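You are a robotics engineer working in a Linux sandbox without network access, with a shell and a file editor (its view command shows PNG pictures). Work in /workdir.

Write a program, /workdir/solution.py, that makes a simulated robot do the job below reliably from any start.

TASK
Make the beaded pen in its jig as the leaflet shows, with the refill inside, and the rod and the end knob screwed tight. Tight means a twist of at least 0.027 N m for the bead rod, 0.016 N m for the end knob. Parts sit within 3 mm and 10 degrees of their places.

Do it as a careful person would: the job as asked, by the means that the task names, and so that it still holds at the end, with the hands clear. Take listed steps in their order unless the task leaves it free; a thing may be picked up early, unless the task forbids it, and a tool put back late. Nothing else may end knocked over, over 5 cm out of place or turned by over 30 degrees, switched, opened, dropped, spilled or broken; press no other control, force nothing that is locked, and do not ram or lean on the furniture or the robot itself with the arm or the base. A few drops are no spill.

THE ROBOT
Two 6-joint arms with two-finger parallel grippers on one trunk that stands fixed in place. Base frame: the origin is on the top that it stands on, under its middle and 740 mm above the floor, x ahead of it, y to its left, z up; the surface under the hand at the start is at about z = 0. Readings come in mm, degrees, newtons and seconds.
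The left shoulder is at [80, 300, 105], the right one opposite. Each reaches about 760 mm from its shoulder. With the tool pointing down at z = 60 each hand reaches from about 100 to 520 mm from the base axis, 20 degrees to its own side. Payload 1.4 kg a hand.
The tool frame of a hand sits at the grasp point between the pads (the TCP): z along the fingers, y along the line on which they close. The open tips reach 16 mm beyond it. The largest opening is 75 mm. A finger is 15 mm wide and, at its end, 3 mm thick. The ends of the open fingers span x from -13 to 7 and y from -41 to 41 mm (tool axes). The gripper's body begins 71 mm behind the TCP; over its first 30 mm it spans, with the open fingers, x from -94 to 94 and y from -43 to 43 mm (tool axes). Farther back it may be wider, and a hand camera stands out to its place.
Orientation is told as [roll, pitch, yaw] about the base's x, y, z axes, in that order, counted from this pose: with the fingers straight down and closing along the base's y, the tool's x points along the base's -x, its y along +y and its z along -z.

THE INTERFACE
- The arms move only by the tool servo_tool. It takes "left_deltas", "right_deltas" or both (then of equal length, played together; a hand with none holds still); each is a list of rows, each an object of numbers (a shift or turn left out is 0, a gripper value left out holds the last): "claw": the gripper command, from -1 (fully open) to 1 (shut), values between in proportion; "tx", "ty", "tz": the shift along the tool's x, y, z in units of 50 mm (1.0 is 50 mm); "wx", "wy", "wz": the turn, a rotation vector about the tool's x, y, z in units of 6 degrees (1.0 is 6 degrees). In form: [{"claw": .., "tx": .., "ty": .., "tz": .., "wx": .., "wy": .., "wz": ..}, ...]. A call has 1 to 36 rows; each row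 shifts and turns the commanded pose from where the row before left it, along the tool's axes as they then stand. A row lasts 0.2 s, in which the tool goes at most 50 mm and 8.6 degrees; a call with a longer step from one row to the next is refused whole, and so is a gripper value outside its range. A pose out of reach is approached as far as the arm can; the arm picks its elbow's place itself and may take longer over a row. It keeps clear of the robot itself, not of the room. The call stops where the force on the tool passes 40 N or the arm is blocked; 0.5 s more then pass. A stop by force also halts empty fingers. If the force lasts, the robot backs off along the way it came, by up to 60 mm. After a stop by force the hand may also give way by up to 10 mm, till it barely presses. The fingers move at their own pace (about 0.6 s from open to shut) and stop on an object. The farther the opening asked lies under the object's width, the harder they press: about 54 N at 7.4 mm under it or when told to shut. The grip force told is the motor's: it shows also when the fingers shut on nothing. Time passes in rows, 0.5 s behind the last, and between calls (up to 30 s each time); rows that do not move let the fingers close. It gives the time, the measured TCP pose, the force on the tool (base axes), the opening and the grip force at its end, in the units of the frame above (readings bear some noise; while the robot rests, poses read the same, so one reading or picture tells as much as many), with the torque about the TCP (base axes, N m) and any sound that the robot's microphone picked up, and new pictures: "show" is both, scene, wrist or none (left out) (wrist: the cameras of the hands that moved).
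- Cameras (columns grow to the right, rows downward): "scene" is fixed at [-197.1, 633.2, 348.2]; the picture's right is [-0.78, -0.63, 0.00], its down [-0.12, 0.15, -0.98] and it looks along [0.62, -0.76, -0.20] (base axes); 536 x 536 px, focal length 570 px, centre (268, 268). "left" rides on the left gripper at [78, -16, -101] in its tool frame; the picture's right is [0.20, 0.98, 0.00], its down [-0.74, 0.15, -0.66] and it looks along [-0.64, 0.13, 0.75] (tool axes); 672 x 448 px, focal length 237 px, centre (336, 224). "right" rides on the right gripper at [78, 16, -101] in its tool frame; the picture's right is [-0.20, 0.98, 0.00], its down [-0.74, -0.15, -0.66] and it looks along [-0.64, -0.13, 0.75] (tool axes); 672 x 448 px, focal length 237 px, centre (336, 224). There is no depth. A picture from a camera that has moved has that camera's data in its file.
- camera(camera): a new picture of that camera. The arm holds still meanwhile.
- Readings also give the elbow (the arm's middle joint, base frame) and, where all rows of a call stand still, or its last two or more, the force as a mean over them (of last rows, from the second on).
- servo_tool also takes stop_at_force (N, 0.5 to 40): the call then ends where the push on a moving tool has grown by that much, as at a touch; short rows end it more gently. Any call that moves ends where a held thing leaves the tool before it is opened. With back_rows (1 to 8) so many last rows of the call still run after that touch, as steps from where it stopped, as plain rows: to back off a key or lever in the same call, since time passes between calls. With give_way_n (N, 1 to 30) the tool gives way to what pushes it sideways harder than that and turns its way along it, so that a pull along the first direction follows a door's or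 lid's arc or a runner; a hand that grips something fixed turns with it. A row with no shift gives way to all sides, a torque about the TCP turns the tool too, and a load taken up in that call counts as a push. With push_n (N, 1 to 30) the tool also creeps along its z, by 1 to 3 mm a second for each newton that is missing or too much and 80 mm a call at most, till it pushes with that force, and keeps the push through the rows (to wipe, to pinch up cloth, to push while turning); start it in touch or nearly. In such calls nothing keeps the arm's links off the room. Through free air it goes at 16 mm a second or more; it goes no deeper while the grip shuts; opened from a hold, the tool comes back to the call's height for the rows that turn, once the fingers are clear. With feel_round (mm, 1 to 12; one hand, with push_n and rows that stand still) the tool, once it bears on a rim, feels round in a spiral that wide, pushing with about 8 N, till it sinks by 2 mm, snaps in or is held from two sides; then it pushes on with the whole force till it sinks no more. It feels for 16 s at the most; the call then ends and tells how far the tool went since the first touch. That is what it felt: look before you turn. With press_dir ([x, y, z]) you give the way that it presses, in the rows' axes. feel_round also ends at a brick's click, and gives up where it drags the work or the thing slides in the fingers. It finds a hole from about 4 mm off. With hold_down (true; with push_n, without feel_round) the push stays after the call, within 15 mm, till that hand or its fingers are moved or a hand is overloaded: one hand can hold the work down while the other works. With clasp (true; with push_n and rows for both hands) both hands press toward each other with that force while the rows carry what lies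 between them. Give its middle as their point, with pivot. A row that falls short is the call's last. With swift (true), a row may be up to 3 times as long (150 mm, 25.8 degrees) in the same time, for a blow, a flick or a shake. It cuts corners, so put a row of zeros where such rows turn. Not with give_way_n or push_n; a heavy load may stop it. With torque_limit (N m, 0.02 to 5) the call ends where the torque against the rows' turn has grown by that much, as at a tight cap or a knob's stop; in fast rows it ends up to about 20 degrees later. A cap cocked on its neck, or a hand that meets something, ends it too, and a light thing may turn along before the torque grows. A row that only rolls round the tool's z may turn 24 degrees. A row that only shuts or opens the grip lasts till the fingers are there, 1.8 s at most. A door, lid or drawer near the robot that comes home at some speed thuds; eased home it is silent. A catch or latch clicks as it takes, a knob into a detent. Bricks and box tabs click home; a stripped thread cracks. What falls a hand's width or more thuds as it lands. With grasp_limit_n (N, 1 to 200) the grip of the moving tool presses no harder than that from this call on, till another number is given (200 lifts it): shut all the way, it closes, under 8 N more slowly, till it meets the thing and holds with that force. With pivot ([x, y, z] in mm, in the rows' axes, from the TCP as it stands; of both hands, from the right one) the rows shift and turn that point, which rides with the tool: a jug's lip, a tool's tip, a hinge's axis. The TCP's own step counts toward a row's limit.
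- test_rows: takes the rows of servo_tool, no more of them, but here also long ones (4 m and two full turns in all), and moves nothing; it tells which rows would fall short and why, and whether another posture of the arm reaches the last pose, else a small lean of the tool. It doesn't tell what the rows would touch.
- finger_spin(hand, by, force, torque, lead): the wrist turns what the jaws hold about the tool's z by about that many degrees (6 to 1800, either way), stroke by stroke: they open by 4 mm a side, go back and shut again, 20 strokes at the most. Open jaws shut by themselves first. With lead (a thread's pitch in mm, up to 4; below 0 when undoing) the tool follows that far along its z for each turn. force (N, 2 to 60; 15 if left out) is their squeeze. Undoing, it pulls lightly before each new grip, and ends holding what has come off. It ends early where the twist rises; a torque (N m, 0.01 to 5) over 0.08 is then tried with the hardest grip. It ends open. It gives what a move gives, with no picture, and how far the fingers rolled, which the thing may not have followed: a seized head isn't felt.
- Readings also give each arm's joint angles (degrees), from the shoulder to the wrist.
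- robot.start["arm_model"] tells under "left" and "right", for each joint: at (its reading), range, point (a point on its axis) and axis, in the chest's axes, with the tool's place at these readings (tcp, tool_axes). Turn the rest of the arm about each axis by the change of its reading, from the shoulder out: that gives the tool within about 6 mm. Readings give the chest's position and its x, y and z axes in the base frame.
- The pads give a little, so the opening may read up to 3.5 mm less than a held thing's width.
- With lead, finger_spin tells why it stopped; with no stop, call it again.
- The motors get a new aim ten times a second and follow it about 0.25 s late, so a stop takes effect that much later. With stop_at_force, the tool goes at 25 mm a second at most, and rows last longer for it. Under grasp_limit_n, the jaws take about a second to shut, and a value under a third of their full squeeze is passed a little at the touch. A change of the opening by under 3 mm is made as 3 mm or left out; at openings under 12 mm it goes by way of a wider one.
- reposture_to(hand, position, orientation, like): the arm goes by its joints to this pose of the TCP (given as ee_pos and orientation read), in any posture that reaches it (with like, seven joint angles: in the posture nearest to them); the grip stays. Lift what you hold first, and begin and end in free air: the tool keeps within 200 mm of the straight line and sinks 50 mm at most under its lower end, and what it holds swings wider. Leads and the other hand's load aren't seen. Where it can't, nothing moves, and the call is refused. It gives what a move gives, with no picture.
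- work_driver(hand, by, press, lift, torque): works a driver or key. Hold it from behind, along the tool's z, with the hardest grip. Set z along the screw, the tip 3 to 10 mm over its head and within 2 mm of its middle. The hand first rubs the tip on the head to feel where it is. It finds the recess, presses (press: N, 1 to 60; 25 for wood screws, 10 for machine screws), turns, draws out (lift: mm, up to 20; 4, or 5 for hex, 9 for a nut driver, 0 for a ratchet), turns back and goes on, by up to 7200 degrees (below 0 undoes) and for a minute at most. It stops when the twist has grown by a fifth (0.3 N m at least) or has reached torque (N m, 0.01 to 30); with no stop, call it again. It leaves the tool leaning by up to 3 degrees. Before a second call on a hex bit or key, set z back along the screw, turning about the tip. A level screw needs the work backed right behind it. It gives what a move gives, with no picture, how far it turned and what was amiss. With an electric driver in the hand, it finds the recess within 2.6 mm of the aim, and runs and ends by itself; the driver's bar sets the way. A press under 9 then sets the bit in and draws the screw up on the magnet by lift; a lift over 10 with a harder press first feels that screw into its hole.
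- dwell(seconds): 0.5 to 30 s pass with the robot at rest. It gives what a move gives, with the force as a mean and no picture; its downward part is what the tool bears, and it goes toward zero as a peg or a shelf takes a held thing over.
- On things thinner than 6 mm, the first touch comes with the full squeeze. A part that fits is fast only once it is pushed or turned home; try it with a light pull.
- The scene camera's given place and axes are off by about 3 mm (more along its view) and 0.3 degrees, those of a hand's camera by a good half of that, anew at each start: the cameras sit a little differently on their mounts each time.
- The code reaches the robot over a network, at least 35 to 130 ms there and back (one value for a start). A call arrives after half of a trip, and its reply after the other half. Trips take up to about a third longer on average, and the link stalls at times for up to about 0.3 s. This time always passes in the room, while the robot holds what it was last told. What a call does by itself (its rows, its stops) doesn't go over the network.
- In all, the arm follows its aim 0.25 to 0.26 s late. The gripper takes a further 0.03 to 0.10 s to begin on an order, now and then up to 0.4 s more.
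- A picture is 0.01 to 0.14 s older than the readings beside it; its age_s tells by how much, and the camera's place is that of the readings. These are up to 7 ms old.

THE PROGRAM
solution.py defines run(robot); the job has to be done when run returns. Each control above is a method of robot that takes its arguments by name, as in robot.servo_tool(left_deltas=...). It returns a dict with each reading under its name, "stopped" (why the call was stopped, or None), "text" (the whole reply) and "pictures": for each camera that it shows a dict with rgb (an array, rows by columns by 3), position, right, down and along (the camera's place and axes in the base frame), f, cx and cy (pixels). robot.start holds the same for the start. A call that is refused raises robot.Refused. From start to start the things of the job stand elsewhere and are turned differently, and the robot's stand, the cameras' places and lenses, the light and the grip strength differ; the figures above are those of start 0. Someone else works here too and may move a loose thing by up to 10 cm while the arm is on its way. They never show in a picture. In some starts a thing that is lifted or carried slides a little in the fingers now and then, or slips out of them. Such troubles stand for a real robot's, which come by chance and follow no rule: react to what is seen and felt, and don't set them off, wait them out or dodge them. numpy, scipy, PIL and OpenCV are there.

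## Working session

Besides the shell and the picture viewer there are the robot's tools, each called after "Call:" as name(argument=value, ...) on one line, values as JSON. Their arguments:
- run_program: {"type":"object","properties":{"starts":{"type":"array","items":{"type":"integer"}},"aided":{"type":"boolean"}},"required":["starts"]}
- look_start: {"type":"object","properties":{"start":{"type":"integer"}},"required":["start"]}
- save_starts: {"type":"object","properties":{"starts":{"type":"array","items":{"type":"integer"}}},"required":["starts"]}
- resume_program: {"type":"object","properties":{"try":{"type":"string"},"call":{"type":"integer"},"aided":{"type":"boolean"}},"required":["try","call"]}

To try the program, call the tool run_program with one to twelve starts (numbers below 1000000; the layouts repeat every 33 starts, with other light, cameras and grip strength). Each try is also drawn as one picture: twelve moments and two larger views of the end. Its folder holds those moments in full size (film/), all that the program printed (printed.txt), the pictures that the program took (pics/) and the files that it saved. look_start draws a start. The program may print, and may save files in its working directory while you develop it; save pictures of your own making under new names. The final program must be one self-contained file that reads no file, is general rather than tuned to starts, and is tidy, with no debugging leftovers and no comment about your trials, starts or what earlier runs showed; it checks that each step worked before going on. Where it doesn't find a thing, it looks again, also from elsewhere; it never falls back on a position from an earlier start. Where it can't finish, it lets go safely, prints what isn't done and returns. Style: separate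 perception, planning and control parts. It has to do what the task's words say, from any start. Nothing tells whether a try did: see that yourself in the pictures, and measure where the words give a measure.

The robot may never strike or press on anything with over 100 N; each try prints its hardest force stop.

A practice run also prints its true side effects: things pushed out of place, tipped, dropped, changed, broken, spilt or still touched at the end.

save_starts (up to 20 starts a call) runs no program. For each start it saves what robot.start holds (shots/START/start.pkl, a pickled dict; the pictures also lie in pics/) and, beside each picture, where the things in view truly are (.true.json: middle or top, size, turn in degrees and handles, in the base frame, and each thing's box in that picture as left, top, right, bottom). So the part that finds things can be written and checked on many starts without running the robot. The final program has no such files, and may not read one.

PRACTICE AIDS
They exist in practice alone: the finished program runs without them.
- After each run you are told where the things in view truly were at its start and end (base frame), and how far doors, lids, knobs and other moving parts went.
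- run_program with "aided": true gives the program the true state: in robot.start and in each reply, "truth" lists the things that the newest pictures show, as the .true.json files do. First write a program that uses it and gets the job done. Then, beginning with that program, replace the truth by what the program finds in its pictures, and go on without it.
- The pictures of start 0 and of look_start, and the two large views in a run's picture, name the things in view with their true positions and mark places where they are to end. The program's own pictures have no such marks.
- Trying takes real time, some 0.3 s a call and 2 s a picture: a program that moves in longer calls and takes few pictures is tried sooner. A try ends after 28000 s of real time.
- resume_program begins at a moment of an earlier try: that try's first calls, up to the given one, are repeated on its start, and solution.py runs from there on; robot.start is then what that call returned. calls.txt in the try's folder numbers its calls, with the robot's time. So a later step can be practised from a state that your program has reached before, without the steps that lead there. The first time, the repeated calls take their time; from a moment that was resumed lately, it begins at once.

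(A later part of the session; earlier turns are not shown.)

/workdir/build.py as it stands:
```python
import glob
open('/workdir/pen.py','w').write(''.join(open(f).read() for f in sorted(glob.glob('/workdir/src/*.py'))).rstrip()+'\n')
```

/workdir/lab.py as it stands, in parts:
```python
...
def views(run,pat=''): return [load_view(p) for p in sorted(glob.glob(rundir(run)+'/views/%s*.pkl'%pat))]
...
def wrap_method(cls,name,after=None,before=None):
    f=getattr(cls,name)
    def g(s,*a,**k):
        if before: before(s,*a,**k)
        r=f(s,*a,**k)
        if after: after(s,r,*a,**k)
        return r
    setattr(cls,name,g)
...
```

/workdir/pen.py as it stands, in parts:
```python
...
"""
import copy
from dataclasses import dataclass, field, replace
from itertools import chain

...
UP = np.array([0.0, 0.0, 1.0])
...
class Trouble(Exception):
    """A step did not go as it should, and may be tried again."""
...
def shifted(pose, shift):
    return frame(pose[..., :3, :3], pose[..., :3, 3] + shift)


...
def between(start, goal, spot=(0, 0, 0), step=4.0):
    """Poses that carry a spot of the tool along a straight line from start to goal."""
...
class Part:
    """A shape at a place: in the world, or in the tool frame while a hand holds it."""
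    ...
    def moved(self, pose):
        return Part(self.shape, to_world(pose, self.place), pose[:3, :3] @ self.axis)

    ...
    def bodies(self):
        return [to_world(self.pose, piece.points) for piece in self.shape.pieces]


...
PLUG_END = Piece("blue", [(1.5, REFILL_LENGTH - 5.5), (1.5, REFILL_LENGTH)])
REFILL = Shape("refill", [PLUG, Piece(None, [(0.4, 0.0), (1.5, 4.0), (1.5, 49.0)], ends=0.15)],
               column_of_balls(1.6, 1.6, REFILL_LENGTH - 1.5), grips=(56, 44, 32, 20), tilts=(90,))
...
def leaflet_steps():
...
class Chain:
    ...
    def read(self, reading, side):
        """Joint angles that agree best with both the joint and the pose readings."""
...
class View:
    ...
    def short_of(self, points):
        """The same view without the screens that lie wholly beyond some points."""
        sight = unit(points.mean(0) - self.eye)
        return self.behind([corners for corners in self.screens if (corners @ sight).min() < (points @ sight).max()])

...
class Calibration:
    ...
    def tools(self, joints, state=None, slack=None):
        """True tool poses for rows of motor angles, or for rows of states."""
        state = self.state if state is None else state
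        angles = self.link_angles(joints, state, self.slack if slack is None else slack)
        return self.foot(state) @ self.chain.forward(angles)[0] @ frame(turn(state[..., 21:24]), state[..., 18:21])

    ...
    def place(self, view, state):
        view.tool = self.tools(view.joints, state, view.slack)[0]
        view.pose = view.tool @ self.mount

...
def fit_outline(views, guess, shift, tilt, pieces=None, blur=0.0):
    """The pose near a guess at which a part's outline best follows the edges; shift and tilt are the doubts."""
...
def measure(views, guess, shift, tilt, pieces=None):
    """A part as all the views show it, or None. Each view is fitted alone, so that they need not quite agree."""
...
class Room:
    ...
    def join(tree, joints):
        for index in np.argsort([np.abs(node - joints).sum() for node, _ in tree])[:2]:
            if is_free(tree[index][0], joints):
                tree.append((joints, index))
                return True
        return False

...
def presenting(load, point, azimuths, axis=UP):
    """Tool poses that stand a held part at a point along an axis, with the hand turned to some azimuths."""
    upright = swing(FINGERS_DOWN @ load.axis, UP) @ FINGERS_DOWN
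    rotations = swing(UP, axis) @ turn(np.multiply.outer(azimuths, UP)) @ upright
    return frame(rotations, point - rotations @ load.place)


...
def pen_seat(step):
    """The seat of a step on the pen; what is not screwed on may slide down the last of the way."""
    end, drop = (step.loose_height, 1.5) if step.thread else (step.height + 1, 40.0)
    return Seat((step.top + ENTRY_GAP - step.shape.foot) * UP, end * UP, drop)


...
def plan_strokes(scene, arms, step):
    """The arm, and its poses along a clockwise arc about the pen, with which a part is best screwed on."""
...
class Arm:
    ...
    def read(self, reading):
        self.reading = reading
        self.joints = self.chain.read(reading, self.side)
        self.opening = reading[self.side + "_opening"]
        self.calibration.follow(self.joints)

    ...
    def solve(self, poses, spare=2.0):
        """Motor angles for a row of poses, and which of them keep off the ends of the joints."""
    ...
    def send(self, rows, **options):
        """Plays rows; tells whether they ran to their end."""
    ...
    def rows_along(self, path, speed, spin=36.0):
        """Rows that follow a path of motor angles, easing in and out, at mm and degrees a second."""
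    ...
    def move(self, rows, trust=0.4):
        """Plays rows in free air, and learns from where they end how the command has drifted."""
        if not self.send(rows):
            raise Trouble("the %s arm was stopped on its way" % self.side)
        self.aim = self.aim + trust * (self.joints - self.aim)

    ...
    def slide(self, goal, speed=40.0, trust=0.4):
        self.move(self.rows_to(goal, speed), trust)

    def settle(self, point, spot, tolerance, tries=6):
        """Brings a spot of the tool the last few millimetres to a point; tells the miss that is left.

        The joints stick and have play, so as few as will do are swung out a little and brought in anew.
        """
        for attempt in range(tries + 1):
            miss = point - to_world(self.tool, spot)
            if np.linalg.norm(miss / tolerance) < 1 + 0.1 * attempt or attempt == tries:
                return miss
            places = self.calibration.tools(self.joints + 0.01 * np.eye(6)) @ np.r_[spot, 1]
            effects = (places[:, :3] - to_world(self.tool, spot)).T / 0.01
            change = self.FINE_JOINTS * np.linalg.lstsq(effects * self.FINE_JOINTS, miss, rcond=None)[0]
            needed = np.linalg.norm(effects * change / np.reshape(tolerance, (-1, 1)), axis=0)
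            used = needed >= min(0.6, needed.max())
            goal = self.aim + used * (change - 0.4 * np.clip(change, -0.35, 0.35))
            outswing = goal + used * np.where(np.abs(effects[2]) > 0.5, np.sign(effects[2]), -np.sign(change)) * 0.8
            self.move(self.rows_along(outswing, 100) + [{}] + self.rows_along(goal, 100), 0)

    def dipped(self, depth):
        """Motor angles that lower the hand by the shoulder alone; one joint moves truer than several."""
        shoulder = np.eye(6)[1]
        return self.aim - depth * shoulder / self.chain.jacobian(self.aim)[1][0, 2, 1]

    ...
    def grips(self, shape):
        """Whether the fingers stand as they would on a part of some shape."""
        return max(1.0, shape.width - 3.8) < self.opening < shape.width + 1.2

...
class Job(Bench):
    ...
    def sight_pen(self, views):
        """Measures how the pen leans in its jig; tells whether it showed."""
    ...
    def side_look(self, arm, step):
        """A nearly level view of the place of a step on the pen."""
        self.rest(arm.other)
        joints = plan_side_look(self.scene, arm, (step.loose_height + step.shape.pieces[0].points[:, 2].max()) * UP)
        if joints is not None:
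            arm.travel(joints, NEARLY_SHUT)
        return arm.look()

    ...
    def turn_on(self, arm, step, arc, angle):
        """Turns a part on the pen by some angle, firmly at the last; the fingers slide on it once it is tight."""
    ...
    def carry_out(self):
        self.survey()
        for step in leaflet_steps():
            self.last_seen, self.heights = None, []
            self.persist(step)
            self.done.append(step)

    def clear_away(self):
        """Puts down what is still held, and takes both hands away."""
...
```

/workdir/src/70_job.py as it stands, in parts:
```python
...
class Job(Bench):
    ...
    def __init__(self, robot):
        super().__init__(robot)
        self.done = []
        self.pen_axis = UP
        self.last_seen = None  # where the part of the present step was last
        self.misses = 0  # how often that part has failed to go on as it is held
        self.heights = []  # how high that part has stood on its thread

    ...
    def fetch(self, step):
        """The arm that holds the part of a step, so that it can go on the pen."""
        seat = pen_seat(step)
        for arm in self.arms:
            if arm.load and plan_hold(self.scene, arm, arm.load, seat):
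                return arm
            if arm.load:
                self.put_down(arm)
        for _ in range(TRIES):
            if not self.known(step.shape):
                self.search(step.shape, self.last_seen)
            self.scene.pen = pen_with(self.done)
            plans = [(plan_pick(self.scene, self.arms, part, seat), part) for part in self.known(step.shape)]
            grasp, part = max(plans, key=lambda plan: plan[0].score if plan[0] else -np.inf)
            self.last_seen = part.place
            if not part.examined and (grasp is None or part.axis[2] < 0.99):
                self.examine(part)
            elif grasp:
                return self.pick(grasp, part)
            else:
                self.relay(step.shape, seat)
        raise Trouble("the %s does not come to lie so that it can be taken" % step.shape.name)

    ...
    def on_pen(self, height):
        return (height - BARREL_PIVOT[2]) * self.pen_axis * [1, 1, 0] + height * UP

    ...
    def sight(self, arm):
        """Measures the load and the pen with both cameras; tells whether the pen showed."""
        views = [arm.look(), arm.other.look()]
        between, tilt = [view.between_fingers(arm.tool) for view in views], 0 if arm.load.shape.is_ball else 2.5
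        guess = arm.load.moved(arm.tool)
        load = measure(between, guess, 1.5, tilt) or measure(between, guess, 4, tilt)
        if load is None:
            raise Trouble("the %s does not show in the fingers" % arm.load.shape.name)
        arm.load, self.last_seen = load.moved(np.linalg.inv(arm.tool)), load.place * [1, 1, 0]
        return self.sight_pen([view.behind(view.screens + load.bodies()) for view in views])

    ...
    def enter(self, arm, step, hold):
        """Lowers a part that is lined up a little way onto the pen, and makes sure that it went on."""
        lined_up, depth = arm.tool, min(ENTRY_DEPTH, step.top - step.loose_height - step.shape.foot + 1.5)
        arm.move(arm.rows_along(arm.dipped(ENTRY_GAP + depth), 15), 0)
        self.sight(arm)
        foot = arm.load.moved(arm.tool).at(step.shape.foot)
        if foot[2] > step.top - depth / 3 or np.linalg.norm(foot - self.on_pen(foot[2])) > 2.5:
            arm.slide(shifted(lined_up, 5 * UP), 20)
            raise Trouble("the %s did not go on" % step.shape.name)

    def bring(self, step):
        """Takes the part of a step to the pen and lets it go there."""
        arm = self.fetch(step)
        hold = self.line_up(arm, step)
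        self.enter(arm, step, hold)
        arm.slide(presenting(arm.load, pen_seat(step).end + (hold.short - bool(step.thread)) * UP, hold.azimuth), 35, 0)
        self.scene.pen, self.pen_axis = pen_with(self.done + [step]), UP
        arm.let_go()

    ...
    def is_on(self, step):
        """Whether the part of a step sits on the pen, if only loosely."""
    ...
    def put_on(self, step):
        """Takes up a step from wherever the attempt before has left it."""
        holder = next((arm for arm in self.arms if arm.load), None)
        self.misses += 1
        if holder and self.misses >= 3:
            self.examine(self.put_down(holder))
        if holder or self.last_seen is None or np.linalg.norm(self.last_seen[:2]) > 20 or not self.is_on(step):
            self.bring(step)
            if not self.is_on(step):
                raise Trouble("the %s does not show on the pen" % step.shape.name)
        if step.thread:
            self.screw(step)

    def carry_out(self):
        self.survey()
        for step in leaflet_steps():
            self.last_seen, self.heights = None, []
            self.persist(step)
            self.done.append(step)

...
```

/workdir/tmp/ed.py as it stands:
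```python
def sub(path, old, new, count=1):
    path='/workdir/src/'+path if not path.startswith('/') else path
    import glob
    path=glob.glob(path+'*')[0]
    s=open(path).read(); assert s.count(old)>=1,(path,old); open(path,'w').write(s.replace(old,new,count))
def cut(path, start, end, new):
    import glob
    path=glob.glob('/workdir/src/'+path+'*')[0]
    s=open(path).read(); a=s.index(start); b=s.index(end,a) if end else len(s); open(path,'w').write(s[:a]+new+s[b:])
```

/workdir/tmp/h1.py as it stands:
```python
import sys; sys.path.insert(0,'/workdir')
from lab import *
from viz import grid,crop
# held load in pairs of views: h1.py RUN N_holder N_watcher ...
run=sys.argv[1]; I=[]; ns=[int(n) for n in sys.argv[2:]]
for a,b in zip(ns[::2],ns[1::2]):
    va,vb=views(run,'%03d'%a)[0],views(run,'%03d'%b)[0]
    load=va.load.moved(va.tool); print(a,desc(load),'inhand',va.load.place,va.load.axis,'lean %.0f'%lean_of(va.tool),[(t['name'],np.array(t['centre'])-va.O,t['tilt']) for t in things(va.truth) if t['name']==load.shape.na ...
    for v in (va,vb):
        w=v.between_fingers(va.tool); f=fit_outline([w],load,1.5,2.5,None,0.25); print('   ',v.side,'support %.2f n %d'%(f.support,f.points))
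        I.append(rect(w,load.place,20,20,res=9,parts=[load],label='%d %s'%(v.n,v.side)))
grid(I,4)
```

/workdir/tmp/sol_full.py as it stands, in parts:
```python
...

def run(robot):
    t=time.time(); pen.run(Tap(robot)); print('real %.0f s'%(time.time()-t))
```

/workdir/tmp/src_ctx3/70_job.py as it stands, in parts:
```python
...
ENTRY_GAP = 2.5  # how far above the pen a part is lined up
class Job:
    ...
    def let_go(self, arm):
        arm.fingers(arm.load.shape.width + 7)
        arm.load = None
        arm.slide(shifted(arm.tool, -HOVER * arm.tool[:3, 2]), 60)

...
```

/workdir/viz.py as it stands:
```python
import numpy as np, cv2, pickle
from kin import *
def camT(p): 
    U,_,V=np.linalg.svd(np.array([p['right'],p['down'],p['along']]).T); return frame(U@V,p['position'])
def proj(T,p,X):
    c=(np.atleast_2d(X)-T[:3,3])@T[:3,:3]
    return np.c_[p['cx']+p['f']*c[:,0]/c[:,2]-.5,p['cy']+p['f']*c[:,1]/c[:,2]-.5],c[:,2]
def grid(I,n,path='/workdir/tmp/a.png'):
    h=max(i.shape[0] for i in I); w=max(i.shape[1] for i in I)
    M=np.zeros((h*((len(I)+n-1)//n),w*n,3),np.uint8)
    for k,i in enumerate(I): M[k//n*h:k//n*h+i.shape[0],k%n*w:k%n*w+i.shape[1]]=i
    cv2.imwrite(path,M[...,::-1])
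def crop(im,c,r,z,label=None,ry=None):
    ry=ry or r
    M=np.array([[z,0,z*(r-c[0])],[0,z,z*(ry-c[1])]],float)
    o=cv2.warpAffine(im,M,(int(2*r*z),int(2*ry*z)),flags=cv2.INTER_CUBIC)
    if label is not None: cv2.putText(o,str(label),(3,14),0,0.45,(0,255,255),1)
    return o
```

```bash
cd /workdir && for d in runs/037_*; do echo "== $d"; grep "STROKE\|EXTRA\|SCREW" $d/log.txt | python3 -c "
import sys,re
o=[]
for l in sys.stdin:
    if 'STROKE' not in l: o.append('\n'+l.split()[-1]+':'); continue
    m=re.match(r'STROKE ask (\d+) grip (\S+)>(\S+) tz (\S+) (.*)',l); d=dict(eval(m[5]))
    o.append('%s/%s:%s'%(m[1],m[3],int(d['knob']) if 'knob' in d else '%d'%((d[' rod']-d['rrel']+180)%360-180) if 'rrel' in d and ' rod' in d else d.get(' rod')))
print(' '.join(o))"; grep "Trying" $d/log.txt; done; sed -n '/PICK end kn/,$p' runs/037_start38/log.txt | cut -c1-170
```

```text
== runs/037_start34

SCREW: 10/29:-135 10/12:111 10/11:0 10/8:-107 10/7:143 10/20:28 10/11:-85 10/11:168 10/10:56 40/42:-22 40/50:-23 10/11:-23 10/8:-23 10/6:-22 10/11:-22 40/47:-22 40/51:-22 
EXTRA: 200/51:-22 200/51:-22 200/51:-23 
SCREW: 5/6:54 5/6:-62 5/6:-178 5/17:67 5/17:-50 5/7:-166 5/5:78 5/4:-38 5/6:-153 5/6:91 5/17:-26 5/6:-141 5/7:102 5/5:-14 5/7:-130 5/17:113 5/6:-2 5/4:-119 14/14:165 14/18:165 5/7:165 5/5:166 5/4:166 5/5:165 5/5:166 14/17:165 14/19:165 
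EXTRA: 25/24:165 35/31:165 35/32:165
Trying again, as the right arm was stopped on its way.
== runs/037_start38

SCREW: 10/28:-148 10/13:99 10/12:-15 10/9:-123 10/6:136 10/11:18 10/10:-83 10/11:164 10/9:51 40/45:-32 40/51:-32 10/26:-32 10/11:-32 10/8:-32 10/7:-32 40/51:-32 40/51:-32 
EXTRA: 200/51:-32 200/51:-32 200/51:-32
Trying again, as the yellow bead does not show in the fingers.
Trying again, as a place is out of the right arm's reach.
Trying again, as the right arm was stopped on its way.
== runs/037_start40

SCREW: 10/26:-155 10/11:89 10/12:-27 10/9:-144 10/8:110 10/22:-11 10/13:-128 10/7:116 10/21:-3 40/33:-41 40/34:-41 10/13:-41 10/13:-41 10/7:-42 10/21:-41 10/14:-41 40/34:-41 40/33:-41 
EXTRA: 200/55:-41 200/55:-41 200/54:-42 
SCREW: 5/9:14 5/18:-100 5/7:147 5/4:33 5/18:-78 5/19:168 5/8:57 5/7:-57 5/18:-171 5/19:76 5/7:-38 5/7:-151 5/7:96 5/6:-18 5/3:-129 5/6:118 5/7:5 5/7:-109 5/7:138 14/16:120 14/15:120 5/4:121 5/4:120 5/4:120 5/3:120 5/4:120 14/16:120 14/15:120 
EXTRA: 25/22:120 35/30:120 35/30:120
Trying again, as the pink bead does not show in the fingers.
== runs/037_start44

SCREW: 10/12:-141 10/10:100 10/9:-17 10/8:-121 10/23:119 10/14:3 10/7:-110 10/12:134 10/10:22 40/34:-26 40/34:-26 10/13:-26 10/8:-26 10/22:-26 10/11:-26 10/13:-26 40/34:-26 40/34:-26 
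EXTRA: 200/57:-26 200/58:-26 200/57:-26 
SCREW: 5/4:-3 5/5:-117 5/6:129 5/5:15 5/7:-98 5/8:148 5/20:34 5/5:-80 5/8:166 5/4:52 5/7:-62 5/4:-176 5/8:70 5/5:-44 5/19:-158 5/20:88 5/4:-26 5/5:-140 5/5:107 14/18:104 14/16:104 5/4:104 5/5:104 5/5:104 5/6:104 5/6:104 14/17:104 14/16:104 
EXTRA: 25/21:104 35/29:104 35/31:104
Trying again, as the spacer bead is not where it was.
[537] PICK end kn [ -6.8 -91.3   6.6] right 8.4 lean 25 open 24
   settle x2 [-0.77 -0.    0.38]
   grip 11.3 11N [ 1.7   0.07 11.61]
   [553] sight inhand [ 0.16 -0.11 -0.05] 2.1deg foot [  2.5    0.25 185.41] off [-0.1   0.36] pen tilt 0.9 
   settle x2 [-0.17 -0.09 -1.27]
   [558] sight inhand [ 0.12  0.07 -0.2 ] 1.2deg foot [  2.93  -0.85 178.02] off [ 0.6 -0.6] pen tilt 0.9 
   [563] right off aim [ 0.   -0.91  1.73 -0.76 -0.12 -0.27] rows 3 F [1.9, 0.8, 0.6]
   [564] right off aim [ 0.03 -1.34  1.89 -1.06 -0.01 -0.31] rows 3 F [-0.1, 2.4, 2.1]
   settle x6 [-0.47  0.17 -1.63]
   [566] sight inhand [-0.36  0.01  0.28] 2.2deg foot [  2.54   0.1  177.83] off [0.86 0.98] pen tilt 0.7 
   settle x1 [ 0.28 -0.09  0.3 ]
   [569] sight inhand [ 0.08 -0.01 -0.04] 2.0deg foot [  1.06  -0.79 176.58] off [-0.59 -0.05] pen tilt 0.7 
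   [572] sight inhand [ 0.23 -0.03 -0.09] 0.7deg foot [  2.62   0.97 171.71] off [0.85 0.16] pen tilt 0.8 
Trying again, as a place is out of the right arm's reach.
[572] RECOVER
[573] PUT_DOWN
   [575] stopped in row 10 (right hand): the held thing left the tool
   [575] right off aim [ -2.4    6.66 -15.97   8.55   0.12  -0.92] rows 13 F [1.5, 1.2, -0.1]
Trying again, as the right arm was stopped on its way.
[575] RECOVER
[576] SEARCH
   [587] note []
   [612] note ['other  [   0.  -210.    24.6]', 'other  [  44.8 -255.    25. ]']
   [618] note ['other  [   0.7 -209.7   24.1]']
   [620] left off aim [-0.44 -1.38  2.07 -1.12 -0.04 -0.13] rows 17 F [-3.2, 2.0, -0.2]
   [626] note ['other  [   0.  -209.9   24.5]']
   [635] note []
   [641] note []
   [648] note ['other  [   0.1 -210.1   24.2]', 'other  [  45.  -255.    24.5]']
   [654] note ['other  [   0.1 -210.2   24.3]']
   [661] note []
   [667] note []
Stopped, as the end knob is nowhere to be seen.
state 667
[667] RECOVER
Not done: end knob.
real 980 s
```

```bash
cd /workdir && grep -B7 -A3 "does not show" runs/037_start38/log.txt runs/037_start40/log.txt -h | cut -c1-150; grep -B4 -A6 "was stopped" runs/037_start34/log.txt | cut -c1-150; grep -h STROKE runs/037_start34/log.txt | awk '{printf "%s/%s/%s ",$3,$5,$7}' | cut -c1-420; ls runs/037_start38/views | grep '^5[67]' | tr '\n' ' '
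```

```text
   [417] sight inhand [ 1.24 -0.53 -1.52] 0.0deg foot [  0.79   0.09 186.28] off [-2.62  0.67] pen tilt 1.2 
   settle x2 [-0.21 -0.15 -1.14]
   [422] sight inhand [-0.01 -0.26 -0.04] 0.0deg foot [  3.     0.07 178.08] off [0.13 0.46] pen tilt 1.1 
   settle x6 [ 0.35 -1.14  0.14]
   [430] sight inhand [-0.01  0.1   0.04] 0.0deg foot [  1.78   1.01 176.01] off [-1.21  1.64] pen tilt 1.2 
   settle x3 [0.06 0.17 0.  ]
   [435] sight inhand [-0.18  0.01  0.24] 0.0deg foot [  2.87  -0.1  176.13] off [-0.22  0.32] pen tilt 1.2 
Trying again, as the yellow bead does not show in the fingers.
[438] RECOVER
   [444] sight inhand [-0.12  0.07  0.18] 0.0deg foot [  2.56  -0.82 185.  ] off [-0.56  0.38] pen tilt 1.2 
   settle x0 [-0.09  0.22 -0.79]
--
[285] EXAMINE
   [292] note ['pink b [102.   14.4   9.7] t78/127']
[292] PICK pink b [102.   14.4   9.7] t78/127 left 6.3 lean 35 open 33
   settle x3 [-0.45 -0.41  0.44]
   grip 18.9 12N [0.75 0.21 9.71]
   [308] sight inhand [ 1.1  -0.23 -1.45] 0.0deg foot [ -1.06   0.43 187.55] off [-4.27  1.63] pen tilt 1.2 
   settle x4 [ 0.18 -0.56 -0.47]
Trying again, as the pink bead does not show in the fingers.
[315] RECOVER
   [321] sight inhand [-0.57  0.27  0.92] 0.0deg foot [  4.21  -2.34 184.71] off [ 0.59 -1.33] pen tilt 1.4 
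   settle x1 [-0.07 -0.15  0.38]
   settle x6 [-2.37 -0.18 -0.81]
   grip 11.2 11N [ 5.45 -0.19 14.04]
   [386] stopped in row 5 (right hand): the held thing left the tool
   [386] right off aim [-20.28 -20.8   40.95 -20.75   1.76   3.94] rows 12 F [-2.4, -1.0, -0.9]
Trying again, as the right arm was stopped on its way.
[386] RECOVER
[387] SEARCH
   [395] note ['other  [  -0.3 -210.1   24.8]', 'spacer [ -21.  -193.2   11. ]', 'other  [  45.8 -255.3   24.6]']
[395] PICK spacer [ -21.  -193.2   11. ] right 9.7 lean 25 open 24
   settle x2 [-0.43 -0.14 -0.81]
   grip 10.5 12N [ 5.14  0.31 14.19]
10/28>29/-0.02 10/12>12/0.01 10/6>11/0.02 10/8>8/-0.01 10/7>7/0.03 10/20>20/0.03 10/11>11/0.03 10/11>11/0.02 10/9>10/-0.02 40/41>42/0.05 40/50>50/0.04 10/11>11/0.03 10/8>8/0.00 10/7>6/0.03 10/12>11/0.01 40/47>47/0.17 40/51>51/0.06 200/51>51/0.11 200/51>51/0.10 200/50>51/0.04 5/9>6/0.04 5/6>6/0.05 5/7>6/0.02 5/18>17/-0.01 5/17>17/0.01 5/6>7/0.05 5/5>5/-0.02 5/5>4/0.01 5/6>6/0.00 5/6>6/-0.02 5/17>17/0.00 5/6>6/0.00 5/6
565_r.pkl 566_l.pkl 568_r.pkl 569_l.pkl 571_r.pkl 572_l.pkl 579_l.pkl 
```

```bash
cd /workdir && python3 tmp/h1.py 037_start38 437 438 571 572 | cut -c1-200; cp tmp/a.png tmp/c.png; python3 tmp/h1.py 037_start40 307 308 314 315 | cut -c1-200; python3 -c "
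import cv2,numpy as np
I=[cv2.imread('/workdir/tmp/%s.png'%n) for n in 'ca']; w=max(i.shape[1] for i in I)
cv2.imwrite('/workdir/tmp/a.png',np.vstack([np.pad(i,((0,0),(0,w-i.shape[1]),(0,0))) for i in I]))"
```

```text
437 yellow [  3.2  -0.9 175.1] t3/-67 inhand [ 2.03 -0.17 10.79] [ 0.49  0.42 -0.77] lean 40 [('yellow bead', array([  4.,  -1., 174.]), 172)]
    left support 0.71 n 51
    right support 0.00 n 0
571 end kn [  2.4   0.7 178.2] t5/-125 inhand [ 1.71  0.03 11.61] [-0.32  0.   -0.95] lean 23 [('end knob', array([  3.,   1., 178.]), 1)]
    right support 0.79 n 46
    left support 0.63 n 42
307 pink b [ -0.3   0.2 195.9] inhand [0.75 0.21 9.71] [ 0.65  0.31 -0.7 ] lean 46 [('pink bead', array([  1.,   1., 196.]), 177)]
    left support 0.66 n 77
    right support 0.84 n 15
314 pink b [  2.9  -0.2 186.9] t5/-57 inhand [ 1.85 -0.02  8.26] [ 0.65  0.31 -0.7 ] lean 46 [('pink bead', array([  4.,   0., 186.]), 176)]
    left support 0.65 n 78
    right support 0.00 n 0
```

View /workdir/tmp/a.png

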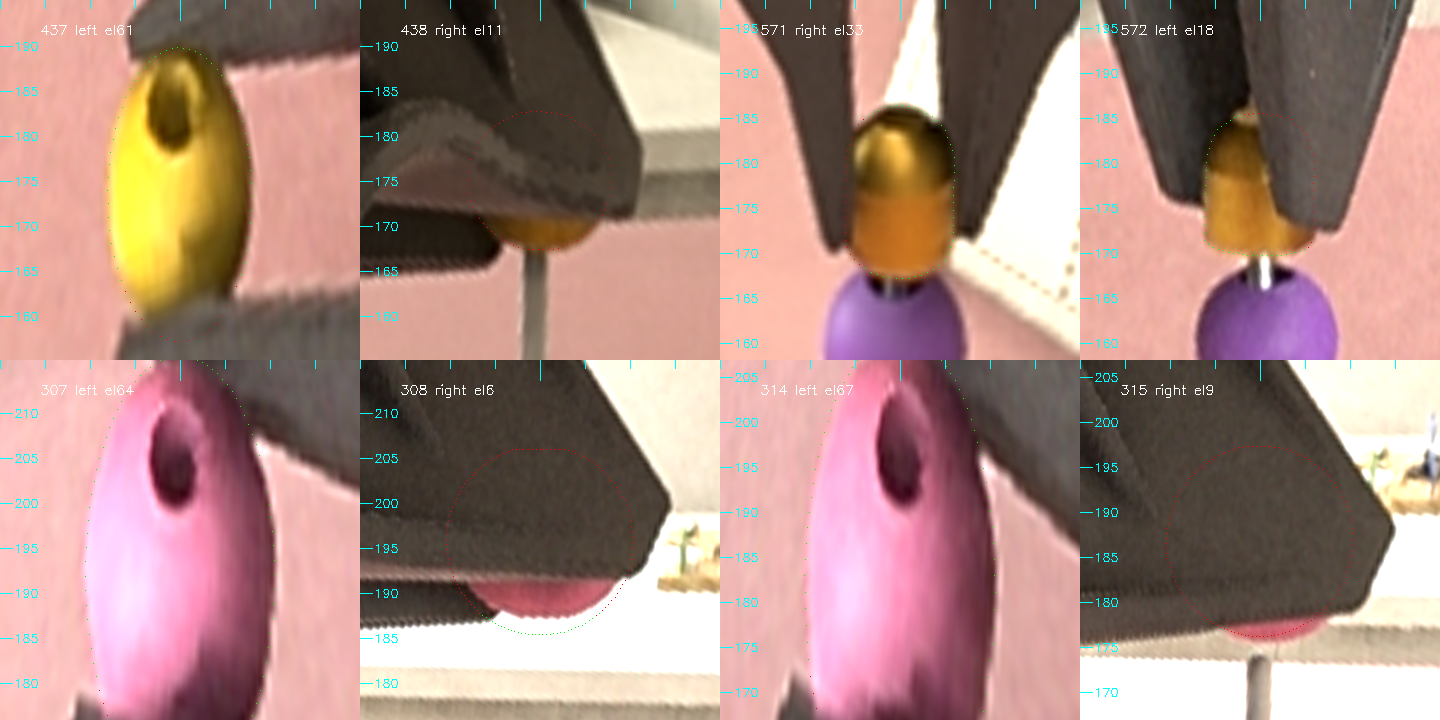

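```bash
cd /workdir && cat > tmp/k3.py <<'E'
import sys,re; sys.path.insert(0,'/workdir')
from lab import *
from collections import defaultdict
steps=leaflet_steps(); pos=defaultdict(list); neg=defaultdict(list)
def fits(step,V):
    guess=Part(step.shape,step.loose_height*UP); piece=PLUG_END if step.shape is REFILL else step.shape.pieces[0]
    body=np.vstack(guess.bodies())
    F=[fit_outline([v.short_of(body)],guess,[1.5]*3,0,[piece],blur=.25) for v in V]
    return [(f.support,f.points,f.part.place[2]-step.height,np.linalg.norm(f.part.place[:2])) for f in F]
for d in sorted(glob.glob('/workdir/runs/036_*')):
    run=d.split('/')[-1]; k=-1; txt=open(d+'/log.txt').read().split('\n'); screw=False
    for l in txt:
        if 'SCREW' in l: screw=True
        if 'PICK' in l: screw=False
        m=re.match(r'\s+\[(\d+)\] height (\S+)',l)
        if not m or m[2]=='None': continue
        n=int(m[1])
        if not screw: k+=1
        V=views(run,'%03d'%n)+([] if screw else views(run,'%03d'%(n-1)))
        pos[k]+=fits(steps[k],V)
        if k+1<len(steps): neg[k+1]+=[f+(run[-2:],v.n) for f,v in zip(fits(steps[k+1],V),V)]
for k in pos:
    p=np.array(pos[k]); print(k,steps[k].shape.name,'pos support min/med %.2f %.2f'%(p[:,0].min(),np.median(p[:,0])),'pts min %d'%p[:,1].min(),'dz %.1f..%.1f'%(p[:,2].min(),p[:,2].max()),'| neg top',[('%.2f'%f[0],f[1],'%.1f'%f[2],'%.1f'%f[3])+f[4:] for f in sorted(neg[k],key=lambda f:-f[0])[:3]])
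E
python3 tmp/k3.py
```

```text
0 refill pos support min/med 0.57 0.73 pts min 24 dz -1.1..0.6 | neg top []
1 bead rod pos support min/med 0.42 0.65 pts min 63 dz -0.7..2.3 | neg top [('0.19', 69, '2.4', '1.6', '43', 57), ('0.17', 89, '2.4', '0.5', '44', 61), ('0.17', 95, '2.1', '0.2', '49', 60)]
2 teal bead pos support min/med 0.67 0.71 pts min 53 dz -1.0..0.5 | neg top [('0.18', 107, '-0.8', '2.4', '43', 174), ('0.18', 105, '-0.8', '2.7', '44', 178), ('0.17', 105, '0.9', '1.5', '43', 88)]
3 spacer bead pos support min/med 0.62 0.69 pts min 38 dz -0.7..0.6 | neg top [('0.25', 55, '1.9', '1.3', '49', 215), ('0.23', 42, '1.6', '1.6', '41', 212), ('0.22', 52, '1.8', '1.4', '46', 225)]
4 pink bead pos support min/med 0.55 0.62 pts min 73 dz -1.1..0.8 | neg top [('0.20', 78, '3.1', '2.2', '50', 240), ('0.19', 87, '-3.2', '3.7', '41', 254), ('0.18', 83, '-1.9', '1.6', '47', 261)]
5 spacer bead pos support min/med 0.54 0.63 pts min 42 dz -1.4..0.3 | neg top [('0.22', 54, '2.6', '1.7', '41', 285), ('0.18', 53, '3.0', '2.0', '34', 304), ('0.18', 69, '1.2', '1.2', '47', 290)]
6 yellow bead pos support min/med 0.51 0.62 pts min 56 dz -1.1..0.9 | neg top [('0.28', 74, '-4.6', '2.9', '49', 306), ('0.21', 72, '-3.0', '1.8', '47', 323), ('0.15', 61, '-1.1', '3.1', '41', 313)]
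7 spacer bead pos support min/med 0.34 0.47 pts min 41 dz -0.8..0.6 | neg top [('0.42', 48, '-3.3', '4.3', '47', 355), ('0.31', 46, '-3.2', '3.9', '34', 370), ('0.28', 45, '-3.1', '3.6', '38', 422)]
8 purple bead pos support min/med 0.50 0.62 pts min 56 dz -1.6..1.4 | neg top [('0.17', 68, '1.8', '1.3', '50', 382), ('0.16', 103, '1.3', '3.7', '47', 394), ('0.16', 69, '-0.2', '0.7', '43', 346)]
9 end knob pos support min/med 0.41 0.68 pts min 30 dz 0.6..4.5 | neg top [('0.18', 57, '2.9', '0.8', '34', 435), ('0.17', 104, '1.0', '1.1', '40', 420), ('0.13', 56, '3.5', '1.1', '47', 424)]
```

```bash
cd /workdir && python3 - <<'E'
import sys; sys.path.insert(0,'/workdir/tmp')
from ed import *
sub('10','import copy\n','import copy\nfrom contextlib import suppress\n')
cut('70','''        guess = arm.load.moved(arm.tool)
        load = measure(between''','''        arm.load, self.last_seen = load.moved''','''        for chosen, doubt in ((between, 1.5), (between, 4), (between[:1], 0.8)):
            load = measure(chosen, arm.load.moved(arm.tool), doubt, tilt)
            if load:
                break
        else:
            raise Trouble("the %s does not show in the fingers" % arm.load.shape.name)
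''')
cut('70','''        arm.move(arm.rows_along(arm.dipped(ENTRY_GAP + depth), 15), 0)''','''    def bring''','''        for dip in (ENTRY_GAP + depth, 2.0, 2.0):
            arm.send(arm.rows_along(arm.dipped(dip), 15))
            with suppress(Trouble):
                self.sight(arm)
            foot = arm.load.moved(arm.tool).at(step.shape.foot)
            if np.linalg.norm(foot - self.on_pen(foot[2])) > 2.5 or not arm.grips(step.shape):
                break
            if foot[2] < step.top - depth / 3:
                return
        arm.slide(shifted(lined_up, 5 * UP), 20)
        raise Trouble("the %s did not go on" % step.shape.name)

''')
sub('70','''        arm.slide(presenting(arm.load, pen_seat(step).end + (hold.short - bool(step.thread)) * UP, hold.azimuth), 35, 0)
''','''        arm.reach_for(presenting(arm.load, pen_seat(step).end + (hold.short - bool(step.thread)) * UP, hold.azimuth))
''')
sub('60','''    def settle(self''','''    def reach_for(self, goal, speed=35.0):
        """Slides towards a pose as far as the arm reaches and nothing stops it."""
        joints, reached = self.solve(between(self.calibration.tools(self.aim)[0], goal, GRIP_SPOT, 1.0), 0.5)
        self.send(self.rows_along(np.vstack([self.aim, joints[:np.cumprod(reached).sum()]]), speed))

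    def settle(self''')
sub('70','''        self.misses = 0  # how often''','''        self.lifted = False  # whether that part has been lifted and not put down again
        self.misses = 0  # how often''')
sub('70','''        self.misses = 0
        arm.slide(shifted(arm.tool, 40 * UP), 50)''','''        self.lifted, self.misses = True, 0
        arm.slide(shifted(arm.tool, 40 * UP), 50)''')
sub('70','''        self.last_seen = part.place
        arm.let_go()''','''        self.lifted, self.last_seen = False, part.place
        arm.let_go()''')
sub('70','''        if holder or self.last_seen is None or np.linalg.norm(self.last_seen[:2]) > 20 or not self.is_on(step):
''','''        if holder or not self.lifted or not self.is_on(step):
''')
sub('70','''            self.last_seen, self.heights = None, []
''','''            self.last_seen, self.lifted, self.heights = None, False, []
''')
E
grep -n "def screw" -A18 src/70_job.py
```

```text
384:    def screw(self, step):
385-        """Turns a part till it is down on its thread and two more turns do not lower it."""
386-        arm, arc = plan_strokes(self.scene, self.arms, step)
387-        for angle in (0, step.thread.turn, 720, 720, 720):
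388-            if angle:
389-                self.turn_on(arm, step, arc, angle)
390-            height = self.height_on_pen(step, [self.side_look(arm, step)])
391-            if height is None:
392-                raise Trouble("the %s does not show on the pen" % step.shape.name)
393-            self.heights.append(height)
394-            halfway = max(step.loose_height, *self.heights) - step.thread.travel / 2
395-            if angle and self.heights[-2] - 0.5 < height < halfway:
396-                return
397-        raise Failure("the %s does not go down on its thread" % step.shape.name)
398-
399-    # ---- the whole
400-
401-    def recover(self):
402-        """Brings the hands clear after some trouble, and takes note of a part that has left the fingers."""
```

```bash
cd /workdir && python3 - <<'E'
import sys; sys.path.insert(0,'/workdir/tmp')
from ed import *
sub('70','''    # ---- the whole
''','''    def straighten(self, step):
        """Makes sure that the pen stands upright in its jig; a stroke on its top part brings it there."""
        for _ in range(3):
            self.sight_pen([self.side_look(arm, step) for arm in self.arms])
            if np.linalg.norm(self.on_pen(step.height)[:2]) < 2.0:
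                return
            arm, arc = plan_strokes(self.scene, self.arms, step)
            self.turn_on(arm, step, arc, 0)
            self.pen_axis = UP

    # ---- the whole
''')
sub('70','''            self.done.append(step)
''','''            self.done.append(step)
        self.straighten(self.done[-1])
''')
E
python3 build.py; python3 - <<'E'
s=open('/workdir/tmp/sol_full.py').read()
s=s.replace("def run(robot):","wrap_method(Job,'straighten',None,lambda s,st:wrap_method(Job,'sight_pen',lambda s,r,v:print('UPRIGHT',r,s.on_pen(175),[w.eye for w in v])))\ndef run(robot):")
open('/workdir/tmp/sol_full.py','w').write(s)
E
echo "{}" > tmp/modes.txt; cp tmp/sol_full.py solution.py; awk 'length>120{print FILENAME":"FNR": "length}' src/*.py; python3 -c "import pen"
```

```text
(no output)
```

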